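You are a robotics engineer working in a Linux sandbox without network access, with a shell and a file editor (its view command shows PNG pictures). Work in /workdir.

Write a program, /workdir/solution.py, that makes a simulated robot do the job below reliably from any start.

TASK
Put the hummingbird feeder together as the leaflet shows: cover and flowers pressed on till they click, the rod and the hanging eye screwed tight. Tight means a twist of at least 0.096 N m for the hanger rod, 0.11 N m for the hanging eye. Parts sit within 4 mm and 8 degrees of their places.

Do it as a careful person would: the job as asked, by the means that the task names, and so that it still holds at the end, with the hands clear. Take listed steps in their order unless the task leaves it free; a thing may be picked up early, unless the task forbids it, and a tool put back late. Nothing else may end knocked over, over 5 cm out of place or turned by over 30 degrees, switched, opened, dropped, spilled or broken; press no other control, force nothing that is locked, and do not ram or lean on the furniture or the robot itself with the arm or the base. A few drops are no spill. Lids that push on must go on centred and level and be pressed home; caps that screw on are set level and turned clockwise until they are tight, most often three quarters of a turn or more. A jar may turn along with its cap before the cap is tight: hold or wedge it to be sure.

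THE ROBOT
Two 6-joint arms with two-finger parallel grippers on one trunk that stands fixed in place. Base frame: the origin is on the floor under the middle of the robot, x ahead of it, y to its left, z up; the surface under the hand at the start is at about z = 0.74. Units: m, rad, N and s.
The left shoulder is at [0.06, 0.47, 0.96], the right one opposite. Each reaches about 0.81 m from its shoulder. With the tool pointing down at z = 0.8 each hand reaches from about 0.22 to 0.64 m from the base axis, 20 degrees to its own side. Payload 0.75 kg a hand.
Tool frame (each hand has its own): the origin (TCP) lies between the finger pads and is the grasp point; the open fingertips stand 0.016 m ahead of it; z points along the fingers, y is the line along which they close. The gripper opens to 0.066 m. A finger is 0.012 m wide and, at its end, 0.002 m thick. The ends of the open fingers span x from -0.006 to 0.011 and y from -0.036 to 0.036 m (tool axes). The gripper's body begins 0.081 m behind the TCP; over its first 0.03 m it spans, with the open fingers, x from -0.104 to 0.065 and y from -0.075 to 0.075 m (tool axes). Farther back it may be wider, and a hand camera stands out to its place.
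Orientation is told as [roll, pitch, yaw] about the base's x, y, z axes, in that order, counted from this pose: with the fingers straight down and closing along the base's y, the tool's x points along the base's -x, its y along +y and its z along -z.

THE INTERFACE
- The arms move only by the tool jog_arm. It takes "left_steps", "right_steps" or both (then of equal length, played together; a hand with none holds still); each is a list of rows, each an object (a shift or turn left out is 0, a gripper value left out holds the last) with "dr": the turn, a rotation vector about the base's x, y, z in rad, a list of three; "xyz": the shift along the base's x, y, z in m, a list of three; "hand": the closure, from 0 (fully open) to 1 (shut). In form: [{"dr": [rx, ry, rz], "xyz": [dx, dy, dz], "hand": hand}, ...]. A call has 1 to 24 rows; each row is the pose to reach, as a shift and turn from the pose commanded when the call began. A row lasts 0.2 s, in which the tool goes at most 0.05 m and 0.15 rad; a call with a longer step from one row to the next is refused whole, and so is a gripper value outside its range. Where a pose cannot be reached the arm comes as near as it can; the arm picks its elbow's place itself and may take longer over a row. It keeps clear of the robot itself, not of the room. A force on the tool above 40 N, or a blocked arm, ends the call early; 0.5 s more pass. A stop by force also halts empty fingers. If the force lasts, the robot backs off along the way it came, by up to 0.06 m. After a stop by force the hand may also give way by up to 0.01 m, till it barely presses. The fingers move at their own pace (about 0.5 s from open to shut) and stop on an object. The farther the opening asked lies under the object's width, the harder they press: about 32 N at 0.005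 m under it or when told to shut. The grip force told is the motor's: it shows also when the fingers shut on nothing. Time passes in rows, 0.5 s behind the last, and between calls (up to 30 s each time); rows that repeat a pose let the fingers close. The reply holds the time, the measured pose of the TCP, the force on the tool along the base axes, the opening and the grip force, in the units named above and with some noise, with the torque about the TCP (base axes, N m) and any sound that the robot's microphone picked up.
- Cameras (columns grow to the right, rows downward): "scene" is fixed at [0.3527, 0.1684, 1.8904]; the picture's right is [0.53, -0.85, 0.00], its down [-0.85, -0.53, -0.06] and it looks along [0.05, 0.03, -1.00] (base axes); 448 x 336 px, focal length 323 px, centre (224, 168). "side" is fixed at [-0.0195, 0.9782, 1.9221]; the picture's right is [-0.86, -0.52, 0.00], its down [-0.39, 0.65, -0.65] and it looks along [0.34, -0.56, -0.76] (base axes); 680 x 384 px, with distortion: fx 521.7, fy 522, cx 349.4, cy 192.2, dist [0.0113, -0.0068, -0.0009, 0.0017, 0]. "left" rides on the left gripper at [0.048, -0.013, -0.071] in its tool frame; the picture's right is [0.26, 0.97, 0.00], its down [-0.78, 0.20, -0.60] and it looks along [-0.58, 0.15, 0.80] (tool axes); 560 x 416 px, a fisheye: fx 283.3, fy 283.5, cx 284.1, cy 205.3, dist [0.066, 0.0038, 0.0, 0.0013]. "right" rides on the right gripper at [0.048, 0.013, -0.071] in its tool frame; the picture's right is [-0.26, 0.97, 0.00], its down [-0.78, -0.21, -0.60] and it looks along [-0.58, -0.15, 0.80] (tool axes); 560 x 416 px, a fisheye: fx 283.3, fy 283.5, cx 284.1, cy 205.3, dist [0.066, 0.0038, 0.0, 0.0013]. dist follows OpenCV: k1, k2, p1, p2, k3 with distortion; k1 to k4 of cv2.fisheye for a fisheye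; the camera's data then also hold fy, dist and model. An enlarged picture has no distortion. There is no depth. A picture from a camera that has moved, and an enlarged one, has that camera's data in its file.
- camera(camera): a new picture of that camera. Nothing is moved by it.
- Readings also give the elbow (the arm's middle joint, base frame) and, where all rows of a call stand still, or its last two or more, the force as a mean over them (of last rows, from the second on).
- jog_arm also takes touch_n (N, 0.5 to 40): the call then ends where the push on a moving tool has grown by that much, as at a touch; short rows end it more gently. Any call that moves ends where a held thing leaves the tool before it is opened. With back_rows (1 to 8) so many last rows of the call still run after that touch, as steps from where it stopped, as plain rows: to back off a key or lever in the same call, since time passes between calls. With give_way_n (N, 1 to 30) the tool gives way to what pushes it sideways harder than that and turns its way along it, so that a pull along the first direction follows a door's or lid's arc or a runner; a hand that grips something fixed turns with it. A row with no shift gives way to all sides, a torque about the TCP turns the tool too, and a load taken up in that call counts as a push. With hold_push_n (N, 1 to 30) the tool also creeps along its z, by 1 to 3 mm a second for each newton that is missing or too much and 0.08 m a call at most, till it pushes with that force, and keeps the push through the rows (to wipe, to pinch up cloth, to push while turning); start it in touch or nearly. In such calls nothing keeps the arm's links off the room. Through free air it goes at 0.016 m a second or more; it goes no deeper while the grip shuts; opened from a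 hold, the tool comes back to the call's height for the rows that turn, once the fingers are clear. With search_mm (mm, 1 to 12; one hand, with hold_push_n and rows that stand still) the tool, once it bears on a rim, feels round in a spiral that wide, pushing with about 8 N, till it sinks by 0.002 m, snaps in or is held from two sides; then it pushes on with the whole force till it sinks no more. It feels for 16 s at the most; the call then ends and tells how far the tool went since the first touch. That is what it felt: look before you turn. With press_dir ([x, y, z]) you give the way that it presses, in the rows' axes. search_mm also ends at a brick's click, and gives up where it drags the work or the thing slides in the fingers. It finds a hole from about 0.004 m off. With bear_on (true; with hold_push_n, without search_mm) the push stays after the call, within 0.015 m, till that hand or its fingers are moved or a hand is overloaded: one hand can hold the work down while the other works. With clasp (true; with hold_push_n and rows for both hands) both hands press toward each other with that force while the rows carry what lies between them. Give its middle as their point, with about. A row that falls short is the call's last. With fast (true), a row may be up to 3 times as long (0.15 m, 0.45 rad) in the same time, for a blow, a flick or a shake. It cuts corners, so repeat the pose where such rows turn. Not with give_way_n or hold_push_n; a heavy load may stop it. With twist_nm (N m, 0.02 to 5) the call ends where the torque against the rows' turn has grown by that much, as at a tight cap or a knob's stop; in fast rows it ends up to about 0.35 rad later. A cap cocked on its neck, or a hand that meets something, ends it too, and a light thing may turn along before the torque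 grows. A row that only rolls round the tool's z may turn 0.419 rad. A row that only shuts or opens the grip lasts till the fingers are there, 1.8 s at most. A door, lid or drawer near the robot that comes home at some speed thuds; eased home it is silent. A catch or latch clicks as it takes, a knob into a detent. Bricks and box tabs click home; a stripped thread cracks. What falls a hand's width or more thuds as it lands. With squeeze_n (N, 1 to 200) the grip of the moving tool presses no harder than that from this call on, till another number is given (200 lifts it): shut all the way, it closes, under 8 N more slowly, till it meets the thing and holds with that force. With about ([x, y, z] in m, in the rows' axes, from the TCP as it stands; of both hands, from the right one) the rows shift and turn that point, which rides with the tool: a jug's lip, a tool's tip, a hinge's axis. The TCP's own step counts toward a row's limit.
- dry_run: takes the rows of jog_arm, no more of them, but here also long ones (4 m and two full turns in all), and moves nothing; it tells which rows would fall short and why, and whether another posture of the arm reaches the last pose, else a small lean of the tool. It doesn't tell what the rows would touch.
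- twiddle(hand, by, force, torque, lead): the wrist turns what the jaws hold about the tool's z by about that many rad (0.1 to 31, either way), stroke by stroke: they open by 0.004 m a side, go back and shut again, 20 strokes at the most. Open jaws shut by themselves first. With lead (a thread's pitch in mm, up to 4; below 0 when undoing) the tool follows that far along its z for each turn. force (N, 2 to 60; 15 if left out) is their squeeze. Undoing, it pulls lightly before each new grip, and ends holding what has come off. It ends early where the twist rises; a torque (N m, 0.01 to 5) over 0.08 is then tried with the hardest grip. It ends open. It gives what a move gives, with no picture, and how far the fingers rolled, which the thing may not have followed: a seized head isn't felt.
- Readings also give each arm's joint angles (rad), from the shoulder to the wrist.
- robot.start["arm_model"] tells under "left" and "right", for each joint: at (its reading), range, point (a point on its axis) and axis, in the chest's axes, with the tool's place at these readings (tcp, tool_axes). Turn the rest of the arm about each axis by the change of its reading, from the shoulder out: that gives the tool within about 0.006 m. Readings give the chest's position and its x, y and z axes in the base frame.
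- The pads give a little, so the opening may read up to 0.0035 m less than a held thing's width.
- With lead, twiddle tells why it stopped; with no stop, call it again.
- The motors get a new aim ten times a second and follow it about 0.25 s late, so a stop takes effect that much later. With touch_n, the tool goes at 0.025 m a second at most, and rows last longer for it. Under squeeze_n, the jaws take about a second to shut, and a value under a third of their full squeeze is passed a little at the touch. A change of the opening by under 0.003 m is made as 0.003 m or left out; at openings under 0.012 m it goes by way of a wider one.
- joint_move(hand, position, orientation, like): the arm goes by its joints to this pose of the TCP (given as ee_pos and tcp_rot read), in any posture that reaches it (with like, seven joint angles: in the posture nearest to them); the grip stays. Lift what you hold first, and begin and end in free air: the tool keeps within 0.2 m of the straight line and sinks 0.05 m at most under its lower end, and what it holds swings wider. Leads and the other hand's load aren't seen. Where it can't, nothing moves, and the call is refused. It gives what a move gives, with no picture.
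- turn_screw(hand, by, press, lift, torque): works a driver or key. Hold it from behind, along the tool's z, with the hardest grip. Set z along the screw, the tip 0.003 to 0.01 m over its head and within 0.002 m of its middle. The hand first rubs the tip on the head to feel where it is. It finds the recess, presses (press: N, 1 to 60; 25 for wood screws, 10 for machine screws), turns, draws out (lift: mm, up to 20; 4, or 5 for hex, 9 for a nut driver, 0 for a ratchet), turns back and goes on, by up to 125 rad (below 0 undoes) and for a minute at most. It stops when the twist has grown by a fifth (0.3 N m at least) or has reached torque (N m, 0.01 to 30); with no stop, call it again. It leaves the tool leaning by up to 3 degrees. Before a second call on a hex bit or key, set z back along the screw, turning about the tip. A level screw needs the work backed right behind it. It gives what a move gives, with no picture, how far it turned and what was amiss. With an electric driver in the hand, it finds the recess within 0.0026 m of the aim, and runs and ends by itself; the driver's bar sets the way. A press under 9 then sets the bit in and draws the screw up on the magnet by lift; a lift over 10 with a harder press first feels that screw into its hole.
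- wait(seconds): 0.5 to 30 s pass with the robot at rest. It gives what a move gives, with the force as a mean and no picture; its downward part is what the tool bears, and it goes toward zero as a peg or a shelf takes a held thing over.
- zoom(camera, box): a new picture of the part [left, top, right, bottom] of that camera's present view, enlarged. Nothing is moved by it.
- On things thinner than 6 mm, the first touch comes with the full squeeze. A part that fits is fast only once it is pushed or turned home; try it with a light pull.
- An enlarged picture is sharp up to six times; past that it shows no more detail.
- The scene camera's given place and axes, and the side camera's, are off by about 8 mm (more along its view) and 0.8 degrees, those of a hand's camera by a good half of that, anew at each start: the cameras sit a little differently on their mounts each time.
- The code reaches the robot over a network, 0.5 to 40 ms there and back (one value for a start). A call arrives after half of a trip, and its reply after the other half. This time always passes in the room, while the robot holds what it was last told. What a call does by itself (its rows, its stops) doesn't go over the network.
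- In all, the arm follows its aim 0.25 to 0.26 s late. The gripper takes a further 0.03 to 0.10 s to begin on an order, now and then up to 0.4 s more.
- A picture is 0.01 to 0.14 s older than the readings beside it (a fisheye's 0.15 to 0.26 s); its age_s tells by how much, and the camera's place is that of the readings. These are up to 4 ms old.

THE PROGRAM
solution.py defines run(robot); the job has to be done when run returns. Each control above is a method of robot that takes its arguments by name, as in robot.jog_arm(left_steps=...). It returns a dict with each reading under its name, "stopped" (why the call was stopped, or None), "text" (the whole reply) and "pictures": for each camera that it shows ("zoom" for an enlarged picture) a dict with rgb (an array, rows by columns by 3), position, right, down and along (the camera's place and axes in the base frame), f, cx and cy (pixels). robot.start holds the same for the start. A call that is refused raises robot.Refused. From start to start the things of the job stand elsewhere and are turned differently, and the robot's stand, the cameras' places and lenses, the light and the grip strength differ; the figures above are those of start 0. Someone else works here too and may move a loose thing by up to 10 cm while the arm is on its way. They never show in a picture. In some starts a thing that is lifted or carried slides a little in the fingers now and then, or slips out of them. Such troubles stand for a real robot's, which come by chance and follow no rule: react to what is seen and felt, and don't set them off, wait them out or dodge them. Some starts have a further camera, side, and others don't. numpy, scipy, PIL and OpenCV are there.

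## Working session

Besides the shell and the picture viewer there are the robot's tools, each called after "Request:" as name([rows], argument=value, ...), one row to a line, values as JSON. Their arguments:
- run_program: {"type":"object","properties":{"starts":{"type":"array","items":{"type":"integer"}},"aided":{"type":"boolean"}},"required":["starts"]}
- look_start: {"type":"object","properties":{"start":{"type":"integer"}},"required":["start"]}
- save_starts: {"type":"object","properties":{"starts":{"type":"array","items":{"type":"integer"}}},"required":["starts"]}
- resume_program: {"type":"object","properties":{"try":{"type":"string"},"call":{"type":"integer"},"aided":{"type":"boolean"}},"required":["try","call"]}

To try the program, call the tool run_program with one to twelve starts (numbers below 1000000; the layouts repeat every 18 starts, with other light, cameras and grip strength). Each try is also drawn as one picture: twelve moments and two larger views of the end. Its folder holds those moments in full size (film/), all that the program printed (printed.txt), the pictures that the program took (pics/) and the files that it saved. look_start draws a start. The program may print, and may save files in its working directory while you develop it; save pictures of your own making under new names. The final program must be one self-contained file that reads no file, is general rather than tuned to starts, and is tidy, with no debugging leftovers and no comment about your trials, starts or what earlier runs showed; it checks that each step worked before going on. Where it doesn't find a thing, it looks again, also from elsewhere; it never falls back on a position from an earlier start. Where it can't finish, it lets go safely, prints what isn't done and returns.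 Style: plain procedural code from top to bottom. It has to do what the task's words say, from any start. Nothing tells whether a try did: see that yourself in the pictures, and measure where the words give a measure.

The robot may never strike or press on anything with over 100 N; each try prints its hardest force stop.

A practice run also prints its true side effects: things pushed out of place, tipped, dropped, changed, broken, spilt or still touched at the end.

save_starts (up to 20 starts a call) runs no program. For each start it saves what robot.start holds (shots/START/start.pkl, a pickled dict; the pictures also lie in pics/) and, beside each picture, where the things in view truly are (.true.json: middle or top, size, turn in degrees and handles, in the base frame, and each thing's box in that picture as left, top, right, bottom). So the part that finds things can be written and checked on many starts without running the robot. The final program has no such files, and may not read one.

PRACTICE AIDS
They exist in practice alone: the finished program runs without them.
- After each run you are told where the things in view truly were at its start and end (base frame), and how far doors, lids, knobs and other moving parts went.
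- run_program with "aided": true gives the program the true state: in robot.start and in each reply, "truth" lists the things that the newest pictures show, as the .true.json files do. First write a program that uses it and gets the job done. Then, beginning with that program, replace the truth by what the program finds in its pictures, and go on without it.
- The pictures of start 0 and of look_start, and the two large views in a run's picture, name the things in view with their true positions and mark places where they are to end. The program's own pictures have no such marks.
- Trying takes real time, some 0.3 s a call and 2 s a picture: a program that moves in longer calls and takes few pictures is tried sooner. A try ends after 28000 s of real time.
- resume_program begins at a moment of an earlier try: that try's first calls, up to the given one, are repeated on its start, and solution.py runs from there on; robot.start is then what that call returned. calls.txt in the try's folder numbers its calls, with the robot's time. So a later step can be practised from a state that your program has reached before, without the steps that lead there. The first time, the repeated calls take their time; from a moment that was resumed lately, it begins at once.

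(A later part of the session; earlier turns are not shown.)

```bash
cd /workdir && cat src/50_calib.py src/60_plan.py
```

```text
# ---------------------------------------------------------------- learning the arms' and cameras' errors

ARM_SPREAD = np.repeat([0.04, 0.015, 0.01, 0.008, 0.005], [6, 3, 3, 3, 3])
SHOT_SPREAD = np.repeat([0.002, 0.0004], 3)
SCENE_SPREAD = np.repeat([0.015, 0.012], 3)


def looking_pose(side, target, axes, distance):
    """The tool's pose at which its camera has target in the clear part of its picture."""
    camera = target - axes @ unit(np.array([-0.28, 0.0, 1.0])) * distance
    return frame(axes, camera - axes @ world.arms[side].mount[:3, 3])


def survey_poses(side, count):
    """Poses that look at the parts and differ so much that the arm's errors can be told apart."""
    places = lambda *kinds: [part.pose[:3, 3] for part in world.parts if part.kind in kinds]
    cover, flowers = middle(the('cover')), np.mean(places('flower', 'eye'), axis=0)
    targets = [(cover + flowers) / 2, flowers, cover] + places('ring' if side == 'left' else 'moat')
    cloud, random, choices = obstacles(), np.random.default_rng(0), []
    for _ in range(4000):
        yaw, lean, roll = random.uniform((-np.pi, -0.6, -0.5), (np.pi, 0.8, 0.5))
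        T = looking_pose(side, targets[random.integers(len(targets))], tool_axes(yaw, lean) @ turn([roll, 0, 0]),
                         random.uniform(0.19, 0.27))
        q = joints_for(side, T)
        if (len(choices) < 150 and within_limits(q + 0.1) and within_limits(q - 0.2) and abs(q[3]) < 1.3
                and clearance(T, OPEN, cloud) > 0.06):
            camera = inverse(true_camera(side, q))
            effect = twist_jacobian(lambda errors: camera @ true_camera(side, q, errors), np.zeros(18))
            choices.append((T, q, effect * ARM_SPREAD / SHOT_SPREAD[:, None]))
    known, chosen = np.eye(18), []
    for _ in range(count):
        best = max(range(len(choices)), key=lambda k: np.linalg.slogdet(known + choices[k][2].T @ choices[k][2])[1])
        known += choices[best][2].T @ choices[best][2]
        chosen.append(choices.pop(best)[:2])
    poses, here = [], joints(side)
    while chosen:
        T, here = chosen.pop(int(np.argmin([np.abs(q - here).sum() for _, q in chosen])))
        poses.append(T)
    return poses


def rough_aim(view):
    """The turn of a hand's camera that lays the known parts best over their colours in its picture."""
    turns = np.radians(np.mgrid[-9:9.1:1.5, -9:9.1:1.5, -4:4.1:4].reshape(3, -1).T)
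    matrices, score = Rotation.from_rotvec(turns).as_matrix(), -0.5 * np.linalg.norm(turns, axis=1)
    for colour in ('red', 'gold'):
        share = cv2.GaussianBlur(colour_share(balanced(view), colour), (0, 0), 3)
        for part in [part for part in world.parts if KINDS[part.kind].colour == colour]:
            cloud = KINDS[part.kind].cloud
            points = apply(inverse(view['pose']) @ part.pose, cloud[::len(cloud) // 30])
            score = score + np.sqrt(KINDS[part.kind].radius / 0.014) * sample(share, pixels(view, points @ matrices)).mean(axis=1)
    return np.r_[turns[score.argmax()], 0, 0, 0]


def adjust(views, parts, reaches):
    """Fit the errors of the arms and the scene camera, and the parts' places, to all pictures at once."""
    spreads = dict(left=ARM_SPREAD, right=ARM_SPREAD, scene=SCENE_SPREAD)
    values = dict(left=world.arms['left'].errors, right=world.arms['right'].errors, scene=world.scene_errors)
    origins = [part.pose for part in parts]
    for k, part in enumerate(parts):
        spreads[k], values[k] = resting_spread(part.pose) * (1, 1, 1, 2, 2, 1), np.zeros(6)
        if part.kind == 'flower':
            spreads[k][:2] = 0.05
    for k, view in enumerate(views):
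        spreads['shot', k], values['shot', k] = SHOT_SPREAD, view['aim']
    ends = np.cumsum([len(value) for value in values.values()])
    slots = {key: np.arange(end - len(values[key]), end) for key, end in zip(values, ends)}
    x = np.concatenate(list(values.values()))
    for reach in reaches:
        prior = np.concatenate([spreads[key] * (1e-3 if isinstance(key, tuple) and views[key[1]]['camera'] == 'scene' else
                                                max(1, reach - 3) if isinstance(key, tuple) else 1) for key in values]) ** -2
        H, b = np.diag(prior), -prior * x
        effects = [twist_jacobian(lambda y: origin @ twist(y), x[slots[k]]) for k, origin in enumerate(origins)]
        for n, view in enumerate(views):
            own = np.r_[slots[view['camera']], slots['shot', n]]

            def camera_at(y):
                return camera_pose(view, y[:-6]) @ twist(y[-6:])
            camera, moved = camera_at(x[own]), twist_jacobian(camera_at, x[own])
            view['support'] = 0
            for k, part in enumerate(parts):
                m = match(view, part.kind, origins[k] @ twist(x[slots[k]]), reach, camera)
                if len(m.off) < max(10, m.absent):
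                    continue
                weight = weights(m.off * (0.5 if reach > 3 else 1), reach) * 0.5
                J, columns = m.effect @ np.c_[-moved, effects[k]], np.r_[own, slots[k]]
                H[np.ix_(columns, columns)] += J.T * weight @ J
                b[columns] += J.T * weight @ m.off
                view['support'] += np.sum(np.abs(m.off) < 0.7)
        x = x + np.linalg.solve(H, b)
    world.scene_errors = x[slots['scene']]
    for side in SIDES:
        world.arms[side].errors = x[slots[side]]
    for k, part in enumerate(parts):
        part.pose = origins[k] @ twist(x[slots[k]])
    for k, view in enumerate(views):
        view['aim'], view['pose'] = x[slots['shot', k]], camera_pose(view)


def look_over_table():
    """Park the arms and find the feeder and the loose parts with the scene camera."""
    for side in SIDES:
        withdraw(side)
    views = scene_views()
    if 'scene' not in world.white:
        world.white['scene'] = white_of(np.vstack([view['rgb'] for view in views]))
        world.trays = find_trays(top_view(views, AREA_LOW, AREA_HIGH, TRAY + 0.004))
    if seated():
        mark = (seated('ring') or seated('bowl'))[0]
        found = detect(views, {mark.kind: 1}, lift=mark.pose[2, 3] - support(middle(mark)))
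        if not found:
            raise Trouble('the feeder is not to be seen')
        shift = (found[0].pose - mark.pose)[:3, 3] * (1, 1, 0)
        note('feeder shift', 1000 * shift)
        for part in seated() if np.linalg.norm(shift) > 0.005 else []:
            part.pose, world.feeder_moved = shifted(part.pose, shift), True
    found = detect(views, {kind: COUNTS[kind] - len(seated(kind)) for kind in COUNTS}, seated())
    world.parts = seated() + [part for part in found if all(gap(middle(part), doubt) > 0.015 for doubt in world.doubts)]
    world.doubts = []
    note('TABLE', [(part.kind, (1000 * middle(part)[:2]).round().astype(int).tolist()) for part in world.parts if not part.seated], views=views)
    return views


def learn_errors():
    """Look at the parts from many poses and work out where the hands and cameras truly are."""
    views = look_over_table()
    for _ in range(3):
        map_table(views)
        marks = [part for part in world.parts if part.kind != 'bowl']
        for view in views:
            view['aim'] = np.zeros(6)
        for side in SIDES:
            shots = []
            for T in survey_poses(side, 12):
                travel(side, T, margin=0.04)
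                shots.append(wide_view(side))
            withdraw(side)
            world.white[side] = white_of(np.vstack([view['rgb'] for view in shots]))
            for batch in (shots[:2], shots[2:5], shots[5:]):
                for view in batch:
                    view['pose'] = camera_pose(view)
                    view['aim'] = rough_aim(view)
                views += batch
                adjust(views, marks, (12, 9, 6, 4, 3))
        adjust(views, marks, (3, 2, 2, 2))
        world.trays = find_trays(top_view(views[:8], AREA_LOW, AREA_HIGH, TRAY + 0.004))
        note('survey', np.array([v['support'] for v in views[8:]]), np.degrees(np.std([v['aim'][:3] for v in views[8:]],0)))
        views = look_over_table()
        if all(any(part.kind == mark.kind and gap(middle(part), middle(mark)) < 0.005 for part in world.parts)
               for mark in marks):
            break
    map_table(views)


# ---------------------------------------------------------------- planning grips

STEEP = (-50, -45, -40, -30, -20, -10, 0, 10, 20, 30, 40, 45, 50, 55)
ASLANT = (-50, -45, -40, 40, 45, 50, 55)
# For each way that a part may rest: the height of the grip on it, how far the fingertips' lowest corner reaches past
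# that, the width there (all in mm), and the tool's leans from the part's axis (degrees).
HOLDS = {('bowl', 'upright'): (26, 9, 17.4, STEEP[3:10]),
         ('ring', 'upright'): (7.3, 4.5, 4.5, (0,)),
         ('cover', 'upright'): (21, 7, 32, STEEP),
         ('flower', 'upright'): (20, 6.5, 26.3, STEEP),
         ('flower', 'lying'): (20, 6.5, 26.3, ASLANT),
         ('flower', 'inverted'): (11, 6.5, 21.7, [180 - lean for lean in ASLANT]),
         ('rod', 'lying'): (46, 4.3, 18, (-90, -80, -70, -60, -55, -50, -45)),
         ('moat', 'upright'): (13, 8, 50, STEEP),
         ('moat', 'lying'): (13, 8, 50, ASLANT),
         ('moat', 'inverted'): (8, 8, 50, [180 - lean for lean in ASLANT]),
         ('eye', 'upright'): (11, 6, 17.6, STEEP),
         ('eye', 'lying'): (27.3, 4, 29.6, ASLANT)}
# Within these leans the hand's camera sees both the part and its seat well; the eye is turned in the same grip.
HOME_LEANS = dict(flower=(-20, 20), moat=(0, 30), eye=(0, 0))
GRIP_YAWS = dict(eye=(90, 270), flower=range(18, 360, 36), ring=range(54, 360, 72))
GAPE = 0.014
HOVER = 0.045


def attitude(pose):
    return 'upright' if pose[2, 2] > 0.7 else 'inverted' if pose[2, 2] < -0.7 else 'lying'


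def grip_leans(part):
    return np.radians(HOLDS.get((part.kind, attitude(part.pose)), [()])[-1])


def grip_at(part, yaw, lean, depth):
    """The tool's pose in the part's axes, and the part's width there; a depth under 1 is a shallower grip."""
    height, past, width = np.array(HOLDS[part.kind, attitude(part.pose)][:3]) * (1, depth, 1) * MM
    R = tool_axes(yaw, lean)
    slender = part.kind in ('rod', 'eye') and attitude(part.pose) == 'lying'
    down = (np.sign(lean) * heading(yaw) if slender else np.sign(R[2, 2]) * UP) @ R
    aside = np.tanh(10 * down[0]) * max(0, 0.0065 - past / (abs(down[0]) + down[2]))
    ahead = (past - (TIP_HALF - abs(aside)) * abs(down[0])) / down[2]
    point = height * UP + (0.092 * heading(yaw - np.pi / 2) if part.kind == 'ring' else 0)
    centred = part.kind == 'eye' and not slender
    return SimpleNamespace(pose=frame(R, point + R @ (0 if centred else -TIP[0] - aside, 0, ahead - TIP[2])), width=width,
                           cost=2 * (1 - depth))


def pinch_at(part, yaw, lean):
    """A grip across the middle of a part however it lies, best along or across its axis."""
    R = part.pose[:3, :3].T @ tool_axes(yaw, lean)
    shape = KINDS[part.kind]
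    across = shape.cloud @ R[:, 1]
    point = shape.height / 2 * UP
    point = point + R[:, 1] * ((across.max() + across.min()) / 2 - point @ R[:, 1])
    return SimpleNamespace(pose=frame(R, point + R @ (-TIP[0], 0, 0.004 - TIP[2])), width=np.ptp(across),
                           cost=abs(np.sin(2 * np.arccos(R[2, 1]))))


def grips(part, lean):
    """The grips with this lean from the part's axis; with no lean, pinches from above."""
    if lean is None:
        pinches = [pinch_at(part, yaw, lean) for yaw in np.radians(np.arange(0, 360, 10)) for lean in (-0.3, 0, 0.3, 0.6)]
        return [pinch for pinch in pinches if pinch.width + GAPE < OPEN]
    if attitude(part.pose) == 'lying':
        yaws = np.arctan2(part.pose[2, 1], part.pose[2, 0]) + np.radians(np.r_[-20:21:5, 160:201:5])
    else:
        yaws = np.radians(GRIP_YAWS.get(part.kind, range(0, 360, 15)))
    return [grip_at(part, yaw, lean, depth) for yaw in yaws for depth in (1, 0.6)]


def posture_cost(side, T, wrist):
    """How awkward it is for the arm to come down to the pose T; inf where it cannot."""
    cost, lean = 0.0, angle_between(T[:3, 2], -UP)
    for height in (0, HOVER):
        q = joints_for(side, shifted(T, height * UP))
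        if lean > 1.1 or not within_limits(q):
            return np.inf
        cost = max(cost, 0.3 * abs(q[3]) + 1.5 * max(0, 0.9 - q[2]) + 1.5 * max(0, 0.7 - q[4]))
    cost += sum(gap(T[:3, 3], failed[:3, 3]) < 0.02 and turn_between(T, failed) < 0.5 for failed in world.failed)
    return cost + 0.06 * abs(q[5] - wrist) + 0.7 * lean ** 2 + 0.15 * lean


def crowding_cost(T, width, cloud):
    """How narrowly the hand clears the cloud as it comes down to T and closes to width; inf where it does not."""
    room = min(clearance(shifted(T, height * UP), min(width + gape, OPEN), cloud)
               for height, gape in ((0, 0), (0, GAPE), (0.015, GAPE), (0.03, GAPE)))
    return 40 * max(0, 0.01 - room) if room > 0.0015 else np.inf


def view_cost(kind, T):
    """A flower is lined up best with the hand's camera over the middle of the cover."""
    return 0.12 * (1 - unit(T[:2, 0]) @ unit(world.site - T[:2, 3])) if kind == 'flower' else 0.0


def cheapest(side, choices, cloud, wrist=0.0):
    """The cost and the name of the best of the choices, each a name, the tool's pose, a width and an own cost."""
    costs = [posture_cost(side, T, wrist) + own for _, T, _, own in choices]
    best = np.inf, None
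    for k in np.argsort(costs):
        if costs[k] < best[0]:
            name, T, width, _ = choices[k]
            best = min(best, (costs[k] + crowding_cost(T, width, cloud), name), key=lambda choice: choice[0])
    return best


def best_pick(side, part, lean, cloud):
    return cheapest(side, [(grip, part.pose @ grip.pose, grip.width, grip.cost) for grip in grips(part, lean)], cloud)


def best_drop(side, kind, grip, seat, cloud, wrist):
    """The cost, and the part's pose, for setting it on a seat, turned there as suits the arm."""
    if attitude(seat) == 'lying' and kind != 'eye':
        spin = np.arctan2(seat[2, 1], seat[2, 0]) - np.arctan2(-grip.pose[1, 2], -grip.pose[0, 2])
        seat = seat @ frame(turn(UP * spin))
    centre = frame(None, apply(seat, (0, 0, KINDS[kind].height / 2)))
    poses = [centre @ frame(turn(UP * yaw)) @ inverse(centre) @ seat for yaw in np.radians(np.arange(0, 360, 12))]
    return cheapest(side, [(pose, pose @ grip.pose, grip.width - 0.002, view_cost(kind, pose @ grip.pose)) for pose in poses],
                    cloud, wrist)


def picks_of(part, leans):
    """The best grip of each hand with each lean, the cheapest first."""
    cloud = obstacles(part)
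    return sorted(((*best_pick(side, part, lean, cloud), side, lean) for side in SIDES for lean in leans),
                  key=lambda pick: pick[0])


def plan_move(part, picks, seats, care=1):
    """The cheapest way to take the part to one of the seats, with so much care for the posture there."""
    cloud, best = obstacles(part), SimpleNamespace(cost=np.inf)
    for (cost, grip, side, lean), (key, seat) in product(picks, seats.items()):
        if cost < best.cost:
            more, place = best_drop(side, part.kind, grip, seat, cloud, joints_for(side, part.pose @ grip.pose)[5])
            if cost + care * more < best.cost:
                best = SimpleNamespace(cost=cost + care * more, side=side, lean=lean, key=key, place=place)
    return best


def plan_home(part, seats):
    """The plan for taking a part straight to the feeder."""
    low, high = np.radians(HOME_LEANS.get(part.kind, (-90, 90)))
    return plan_move(part, picks_of(part, [lean for lean in grip_leans(part) if low <= lean <= high]), seats, 2)


# ---------------------------------------------------------------- choosing places

def part_gap(part, spots):
    """How far the spots are from a part's side."""
    axis = apply(part.pose, np.linspace(0, KINDS[part.kind].height, 8)[:, None] * UP)
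    return np.linalg.norm(spots[..., None, :2] - axis[:, :2], axis=-1).min(axis=-1) - KINDS[part.kind].radius


def free_spots(parts, room, inland, apart):
    """Level places with so much room, so far from the table's edge, and so far apart from the parts."""
    spots = AREA_LOW + np.argwhere(((world.room > room) & (world.inland > inland))[::10, ::10]) * 10 * MM
    for part in parts:
        spots = spots[part_gap(part, spots) > apart]
    return spots


def shoulder_gap(side, spots):
    return np.linalg.norm(spots[..., :2] - world.arms[side].shoulder[:2], axis=-1)


def nearer_side(point):
    return min(SIDES, key=lambda side: shoulder_gap(side, point))


def resting_at(kind, spot, R):
    """The pose, with the axes R, in which a part rests with its middle over the spot."""
    shape = KINDS[kind]
    height = support(np.r_[spot, 0]) - (shape.cloud @ R[2]).min()
    return frame(R, (*(spot - R[:2, 2] * shape.height / 2), height))


def righted(part):
    """The axes that a tipped part is given next: an inverted one is first laid on its side."""
    tilt = 90 if part.kind == 'rod' else 100 if attitude(part.pose) == 'inverted' else 0
    return turn([0, np.radians(tilt), 0])


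def site_cost(spots):
    """The left arm has to stand upright over the feeder; the right one should reach it as well as may be."""
    return shoulder_gap('right', spots) + 10 * np.maximum(0, np.abs(shoulder_gap('left', spots) - 0.45) - 0.06)


def choose_site():
    """Where to build the feeder: the ring has room there, once the small parts have made way."""
    large = loose('ring') + loose('cover') + loose('rod')
    for room, apart in ((0.085, 0.125), (0.078, 0.11), (0.07, 0.1)):
        spots = free_spots(large, room, 0.11, apart)
        if len(spots) and site_cost(spots).min() < 1.1:
            return spots[site_cost(spots).argmin()]
    raise Trouble('there is no room for the feeder')


def handy_spots(part, sides, count):
    """So many free places for a part, within easy reach of these arms; no two are close together."""
    radius = KINDS[part.kind].height / 2 if part.kind == 'rod' else KINDS[part.kind].radius
    spots = free_spots([other for other in world.parts if other is not part], radius + 0.008, radius + 0.035, radius + 0.03)
    spots, chosen = spots[np.linalg.norm(spots - world.site, axis=1) > radius + 0.125], []
    for spot in spots[np.argsort(np.max([np.abs(shoulder_gap(side, spots) - 0.42) for side in sides], axis=0))]:
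        if len(chosen) < count and all(gap(spot, other) > 0.025 for other in chosen):
            chosen.append(spot)
    return chosen


def plan_relay(part, seats, limit):
    """The plan for first putting a part down elsewhere, righted if it can be, if the whole way then costs under limit.

    A place from which no hand can bring it home counts as the better, the nearer it is to the left arm."""
    start, best, compared = part.pose, None, 0
    limit = limit if part.astray else min(limit, 10.6 + 10 * shoulder_gap('left', middle(part)))
    spots = handy_spots(part, SIDES, 12) + handy_spots(part, ['left'], 3) + handy_spots(part, ['right'], 2 * part.astray)
    ways = [(righted(part), grip_leans(part))] + [(start[:3, :3], [None])] * part.astray
    for axes, leans in ways:
        picks = [] if best else picks_of(part, leans)
        for spot in spots:
            plan = plan_move(part, picks, {0: resting_at(part.kind, spot, axes)})
            if plan.cost + 0.6 < limit and compared < 5:
                part.pose = plan.place
                onward = plan_home(part, seats).cost
                part.pose, compared = start, compared + (onward < np.inf)
                cost = plan.cost + min(onward, 10 + 10 * shoulder_gap('left', spot))
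                if cost < limit:
                    best, limit = plan, cost
    return best
```

```bash
cd /workdir && cat src/63_look.py src/66_handle.py
```

```text
# ---------------------------------------------------------------- looking at parts from near by

def box_of(part, margin):
    cloud = KINDS[part.kind].cloud
    return apply(part.pose, corners(cloud.min(axis=0) - margin, cloud.max(axis=0) + margin))


def reaches(view, part, off):
    """Ever shorter search lengths for a part that may lie so far off."""
    reach = off * view['f'] / np.linalg.norm(middle(part) - view['pose'][:3, 3])
    return [r for r in (40, 28, 20, 14, 10, 7, 5) if r < reach] + [5, 3, 3, 2, 2]


def locate(view, part, spread, off, pivot, turns=(), drops=()):
    """Fit a part that may lie so far off; take it to lie lower or turned about the pivot only if that fits plainly better."""
    def fitted(start, freedom):
        return max((fit([view], part.kind, start, freedom * np.array(spread), reaches(view, part, far), pivot)
                    for far in (0.4 * off, off)), key=lambda result: result[1])
    best = first = fitted(part.pose, 1)
    for spin, drop in product([(0, 0, 0), *turns], [0, *drops]):
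        if best[1] < 0.65:
            other = fitted(shifted(pivot @ frame(turn(spin)) @ inverse(pivot) @ part.pose, -drop * UP), 2.5)
            best = other if other[1] > max(best[1], first[1] + 0.15, 0.3) else best
    note('locate', part.kind, round(first[1], 2), round(best[1], 2), 1000 * (best[0] - part.pose)[:3, 3], np.degrees(turn_vector(best[0][:3, :3] @ part.pose[:3, :3].T)), view=view, parts=[(part.kind, best[0])])
    return best


def moat_reversed(views, pose):
    """The moat's outline is alike from both ends: whether its dark hollow is not at the end where pose has it."""
    doubt = 0.0
    for view, (height, way) in product(views, ((MOAT_RIM, 1), (0, -1))):
        rings = np.array([around(radius, height, np.arange(36) * np.pi / 18) for radius in np.arange(12, 24.1, 0.5)])
        red = sample(balanced(view), project(view, apply(pose, rings * MM)))[..., 0] + 0.01
        facing = way * pose[:3, 2] @ unit(view['pose'][:3, 3] - pose[:3, 3]) > 0.4
        doubt += way * facing * (np.median(red[:-5].min(axis=0) / red[-5:].max(axis=0)) - 0.63)
    return doubt > 0


def look_at(side, part):
    """See exactly where a loose part rests."""
    tilt, height = (0.1, 0.001) if part.astray else (0.003, 2e-5)
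    turns = [(0, 0, -0.4), (0, 0, 0.4)] * (part.kind == 'flower' and not part.astray)
    view = close_view(side, box_of(part, 0.008))
    pose, score = locate(view, part, (tilt, tilt, 0.3, 0.01, 0.01, height), 0.005, frame(None, middle(part)), turns)
    if score < (0.15 if part.astray else 0.2) or part.kind == 'moat' and moat_reversed([view], pose):
        world.doubts.append(middle(part))
        raise Trouble(f'the {part.kind} is not as it was')
    part.pose = pose


def look_in_hand(side, part):
    """See how the part sits in the fingers."""
    part.pose = tool(side) @ inverse(part.grip.pose)
    if part.kind == 'ring':
        view, spread = wide_view(side), (0.05, 0.05, 0.1, 0.002, 0.0005, 0.002)
        turns = [(0, 0, -0.1), (0, 0, 0.1), (0.1, 0, 0), (-0.1, 0, 0), (0.2, 0, 0), (-0.2, 0, 0)]
    else:
        view, spread = close_view(side, box_of(part, 0.012)), (0.015, 0.025, 0.05, 0.001, 0.0004, 0.001)
        turns = [(0, angle, 0) for angle in (-0.25, 0.25, -0.5, 0.5)]
    hand = true_tool(side, view['joints'])
    pose, score = locate(view, part, spread, 0.005, hand @ frame(None, 0.7 * TIP), turns, (0.005, 0.01))
    if score < 0:
        raise Trouble(f'the {part.kind} is not to be seen in the fingers')
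    if score > 0.12:
        part.pose, part.grip.pose = pose, inverse(pose) @ hand


def look_for_slide(side, eye):
    """Over the moat the eye's brass mirrors red and misleads the fit, so only a plain slide downward is believed."""
    before = eye.grip.pose
    with suppress(Trouble):
        look_in_hand(side, eye)
    if (inverse(eye.grip.pose) - inverse(before))[2, 3] < 0.0015:
        eye.grip.pose = before


def feeder_base():
    """The part of the feeder that tells best where it stands."""
    return (seated('cover') or seated('bowl'))[0]


def look_at_feeder(side, off, least=0.02):
    """Find the feeder, which may stand so far off; gives its base's pose as this hand's camera now sees it."""
    base, tilt = feeder_base(), min(0.01, 2.5 * off)
    turns = [(0, 0, spin) for spin in (-0.25, 0.25, -0.5, 0.5)] * (base.kind == 'cover' and off > 0.006)
    seen, score = locate(close_view(side, box_of(base, 0.005 + off)), base,
                         (tilt, tilt, 0.05, 2 * off, 2 * off, 0.15 * tilt), off, base.pose, turns)
    if score < least:
        raise Trouble('the feeder is not where it was')
    return seen if score > 0.18 else base.pose


def feeder_is_at(seen):
    """Shift and turn the feeder on the table to where its base has been seen."""
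    before = feeder_base().pose
    spin = turn_vector(seen[:3, :3] @ before[:3, :3].T) * UP * bool(seated('cover'))
    move = frame(turn(spin), (*seen[:2, 3], before[2, 3])) @ frame(None, -before[:3, 3])
    for part in seated():
        part.pose = move @ part.pose


def viewpoints(side, point, distance, count):
    """Poses that look at a point: the first from right above, the others from as different sides as may be."""
    cloud, choices, chosen = obstacles(), [], []
    for yaw in np.radians(np.arange(0, 360, 20)):
        for lean in (-0.27, -0.7, 0.25):
            T = looking_pose(side, point, tool_axes(yaw, lean), distance)
            q = joints_for(side, T)
            if within_limits(q + 0.03) and within_limits(q - 0.06) and abs(q[3]) < 1.3 and clearance(T, OPEN, cloud) > 0.025:
                choices.append((T, unit(point - apply(T, world.arms[side].mount[:3, 3])), 0.03 * abs(q[5]) + 0.05 * abs(q[3])))
    if len(choices) < count:
        raise Trouble(f'the {side} hand cannot look there')
    while len(chosen) < count:
        merits = [min([angle_between(ray, other[1]) for other in chosen] or [-angle_between(ray, -UP)]) - cost
                  for _, ray, cost in choices]
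        chosen.append(choices.pop(int(np.argmax(merits))))
    return [T for T, _, _ in chosen]


def visit(side, poses):
    """Go through the poses with the open hand, and give a picture from each."""
    withdraw(SIDES[side == 'left'])
    set_opening(side, OPEN)
    for T in poses:
        travel(side, T, margin=0.02)
        yield wide_view(side)


def look_down_on_feeder():
    withdraw('right')
    set_opening('left', OPEN)
    travel('left', viewpoints('left', middle(feeder_base()), 0.19, 1)[0])
    feeder_is_at(look_at_feeder('left', 0.007, 0.25))


def look_round(kind, point):
    """Three pictures from different sides of where such a part may be."""
    side = nearer_side(point)
    return list(visit(side, viewpoints(side, point, 0.17 + 0.7 * KINDS[kind].radius + 0.2 * KINDS[kind].height, 3)))


# ---------------------------------------------------------------- finding a part that has dropped or tipped over

# the tilts at which a stray part may rest, in how many directions at most; the turn that leaves it alike, in how many steps
STRAYS = dict(bowl=((0, 10), 30, 360, 1), ring=((0, 12), 30, 72, 6), cover=((0, 12), 30, 72, 4),
              rod=((75, 90, 105), 24, 360, 1), moat=((0, 35, 65, 90, 115, 145, 180), 12, 360, 1),
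              flower=((0, 40, 78, 110, 145, 180), 10, 72, 2), eye=((0, 40, 70, 95, 130, 180), 10, 180, 3))


def stray_axes(kind, tilts=None):
    usual, most, period, steps = STRAYS[kind]
    axes = []
    for tilt in np.radians(tilts or usual):
        for way in np.linspace(0, 2 * np.pi, max(1, round(most * np.sin(tilt))), endpoint=False):
            axes += [turn(heading(way) * tilt) @ turn(UP * (way + np.radians(period * k / steps))) for k in range(steps)]
    return axes


def best_pose(views, kind, centres, axes):
    """The pose that fits the pictures best, starting from each of the axes at the likeliest of the centres."""
    shape = KINDS[kind]
    points = shape.cloud[::max(1, len(shape.cloud) // 150)] - shape.height / 2 * UP
    shares = [cv2.GaussianBlur(colour_share(balanced(view), shape.colour), (0, 0), 2) for view in views]
    fits = []
    for R in axes:
        hits = np.sum([np.sqrt(sample(share, project(view, centres[:, None] + points @ R.T)).mean(axis=1))
                       for share, view in zip(shares, views)], axis=0)
        centre = centres[hits.argmax()]
        fits.append(fit(views, kind, frame(R, centre - R[:, 2] * shape.height / 2), (0.3,) * 3 + (0.01,) * 3,
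                        (14, 10, 7, 7, 5, 3, 3, 2, 2), frame(None, centre)))
    fits.sort(key=lambda result: -result[1])
    note('best_pose', kind, [round(f[1], 2) for f in fits[:6]], 1000 * apply(fits[0][0], (0, 0, shape.height / 2)), round(np.degrees(np.arccos(fits[0][0][2, 2]))))
    for view in views: note('  seen', view=view, parts=[(kind, fits[0][0])])
    pose, score = fits[0]
    if kind == 'moat' and moat_reversed(views, pose):
        pose = pose @ frame(turn([np.pi, 0, 0]), MOAT_RIM * MM * UP)
    return pose, score


def stray_spots(views, kind):
    """Where the pictures show a patch of the part's colour and size that no known part accounts for."""
    shape = KINDS[kind]
    known = [part for part in world.parts if KINDS[part.kind].colour == shape.colour and part.kind != 'ring']
    patches = (colour_share(map_without(views, known), shape.colour) > 0.5) & world.bare
    if kind in ('cover', 'moat'):
        patches = grown(~grown(~patches, 5), 5)
    labels = cv2.connectedComponents(grown(patches, 11 if kind == 'rod' else 4).astype(np.uint8))[1] * patches
    spots = []
    for label in np.flatnonzero(np.bincount(labels.ravel()) > 100)[1:]:
        cell, radius = cv2.minEnclosingCircle(np.argwhere(labels == label).astype(np.float32))
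        spots.append((abs(np.log(radius * MM / max(shape.radius, shape.height / 2))), map_point(cell, MAP_LEVEL)))
    return [spot for misfit, spot in sorted(spots, key=lambda choice: choice[0])[:3] if misfit < 0.8]


def overviews():
    """Pictures of the table: first from the scene camera, then from the hands."""
    yield scene_views()
    for side, y in (('left', 0.15), ('right', -0.15), ('left', 0.45)):
        yield list(visit(side, viewpoints(side, np.array([0.48, y, TABLE]), 0.33, 1)))


def search_for(kind):
    """Find a part that does not stand on the table as it should, however it lies."""
    for views in overviews():
        for spot in stray_spots(views, kind):
            ray = views[0]['pose'][:3, 3] - spot
            centres = spot + np.arange(-0.008, 0.06, 0.004)[:, None] * ray / ray[2]
            with suppress(Trouble):
                pose, score = best_pose(look_round(kind, centres[5]), kind, centres, stray_axes(kind))
                if score > 0.25:
                    world.parts.append(new_part(kind, pose, astray=True))
                    return
    print(f'A {kind} is not to be found')


# ---------------------------------------------------------------- taking, carrying and setting down

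def bears(side):
    """Whether more pushes up on the tool than the joints' friction would account for."""
    return world.reading[side + '_force'][2] > 5.5


def lower(side, goal):
    """Go down to the pose goal in stages that the arm's springiness takes up; tells whether the tool got there."""
    for _ in range(10):
        depth = tool(side)[2, 3] - goal[2, 3]
        end = between(tool(side), goal, 0.008 / depth) if depth > 0.011 else goal
        line_to(side, end, 0.005)
        lag = tool(side)[2, 3] - end[2, 3]
        note('lower', round(1000 * depth, 1), 1000 * (tool(side) - end)[:3, 3], world.reading[side + '_force'])
        if lag > (0.002 if bears(side) else 0.005):
            return False
        if depth <= 0.011:
            return True
    return False


def press(side, force, **options):
    start = tool(side)
    reply = push(side, [dict(xyz=[0, 0, 0])] * 6, force, **options)
    note('press', force, options, 1000 * (tool(side) - start)[:3, 3], reply['stopped'], reply[side + '_force'], world.heard)


def holds(side, width, play=0.004):
    return opening(side) > 0.0012 and abs(opening(side) + 0.001 - width) < play


def check_grip(side, part):
    if not holds(side, part.grip.width):
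        raise Trouble(f'the {part.kind} is not between the fingers')


def pick_grip(side, part, lean):
    cost, grip = best_pick(side, part, lean, obstacles(part))
    if not np.isfinite(cost):
        raise Trouble(f'the {side} hand cannot get at the {part.kind}')
    return grip


def take(side, part, lean):
    """Come down over a part, look at it once more, and close the fingers on it."""
    note('TAKE', part.kind, side, lean and round(np.degrees(lean)), 1000 * middle(part), attitude(part.pose))
    withdraw(SIDES[side == 'left'])
    set_opening(side, OPEN)
    travel(side, shifted(part.pose @ pick_grip(side, part, lean).pose, HOVER * UP))
    look_at(side, part)
    part.grip = pick_grip(side, part, lean)
    goal = part.pose @ part.grip.pose
    set_opening(side, part.grip.width + GAPE)
    if turn_between(tool(side), goal) > 0.1:
        travel(side, shifted(goal, HOVER * UP))
    settle(side, shifted(goal, 0.015 * UP), 0.002)
    world.failed.append(goal)
    world.doubts.append(middle(part))
    lower(side, goal)
    if tool(side)[2, 3] > goal[2, 3] + 0.004 and bears(side):
        raise Trouble(f'the fingers met something beside the {part.kind}')
    settle(side, goal, 0.0014, 0.002)
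    set_opening(side, 0)
    note('grip', 1000 * (tool(side) - goal)[:3, 3], opening(side), part.grip.width)
    if not holds(side, part.grip.width, 0.012 if lean is None else 0.003):
        raise Trouble(f'the fingers missed the {part.kind}')
    world.failed.pop()
    world.doubts.pop()
    off = inverse(goal) @ tool(side)
    off[1, 3] = 0
    part.grip.pose, part.grip.width = part.grip.pose @ off, opening(side) + 0.001
    world.arms[side].load, part.rest = part, part.pose


def aimed(side, part, seat):
    """The tool's pose that puts the held part on the seat, turned about the upright as it is now."""
    centre = frame(None, (0, 0, KINDS[part.kind].height / 2))
    offset = (tool(side) @ inverse(part.grip.pose))[:3, :3] @ seat[:3, :3].T
    yaw = np.arctan2(offset[1, 0] - offset[0, 1], offset[0, 0] + offset[1, 1])
    return frame(turn(UP * yaw) @ seat[:3, :3], (seat @ centre)[:3, 3]) @ inverse(centre) @ part.grip.pose


def carry_over(side, part, seat, height, wrist=None):
    """Bring the held part to a height over the seat; gives the pose that it will have there."""
    cost, place = best_drop(side, part.kind, part.grip, seat, obstacles(part), wrist or joints(side)[5])
    if not np.isfinite(cost):
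        raise Trouble(f'the {side} hand cannot bring the {part.kind} to its place')
    goal = shifted(place @ part.grip.pose, height * UP)
    if gap(tool(side)[:3, 3], goal[:3, 3]) < 0.025 and turn_between(tool(side), goal) < 0.25 and tool(side)[2, 3] > goal[2, 3] - 0.006:
        line_to(side, goal)
    else:
        line_to(side, shifted(tool(side), 0.02 * UP), 0.01)
        travel(side, goal, part)
    check_grip(side, part)
    return place


def let_go(side, part):
    """Open the fingers on a part that rests, and draw them away."""
    set_opening(side, min(OPEN, part.grip.width + 0.012))
    world.arms[side].load = None
    away = -tool(side)[:3, 2] * 0.05 + 0.01 * UP if part.seated and part.kind == 'rod' else HOVER * UP
    line_to(side, shifted(tool(side), away))


def set_down(side, part, place):
    """Put the held part on the table or a tray, and see where it has come to rest."""
    place = carry_over(side, part, place, 0.015)
    with suppress(Trouble):
        look_in_hand(side, part)
    if turn_between(tool(side), aimed(side, part, place)) > 0.08:
        place = carry_over(side, part, place, 0.015)
    goal = aimed(side, part, place)
    lower(side, shifted(goal, -0.003 * UP))
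    check_grip(side, part)
    part.pose = shifted(goal @ inverse(part.grip.pose), (tool(side) - goal)[:3, 3] * (1, 1, 0))
    part.astray = bool(abs(part.pose[2, 2] - (part.kind != 'rod')) > 0.001)
    let_go(side, part)
    set_opening(side, OPEN)
    look_at(side, part)
```

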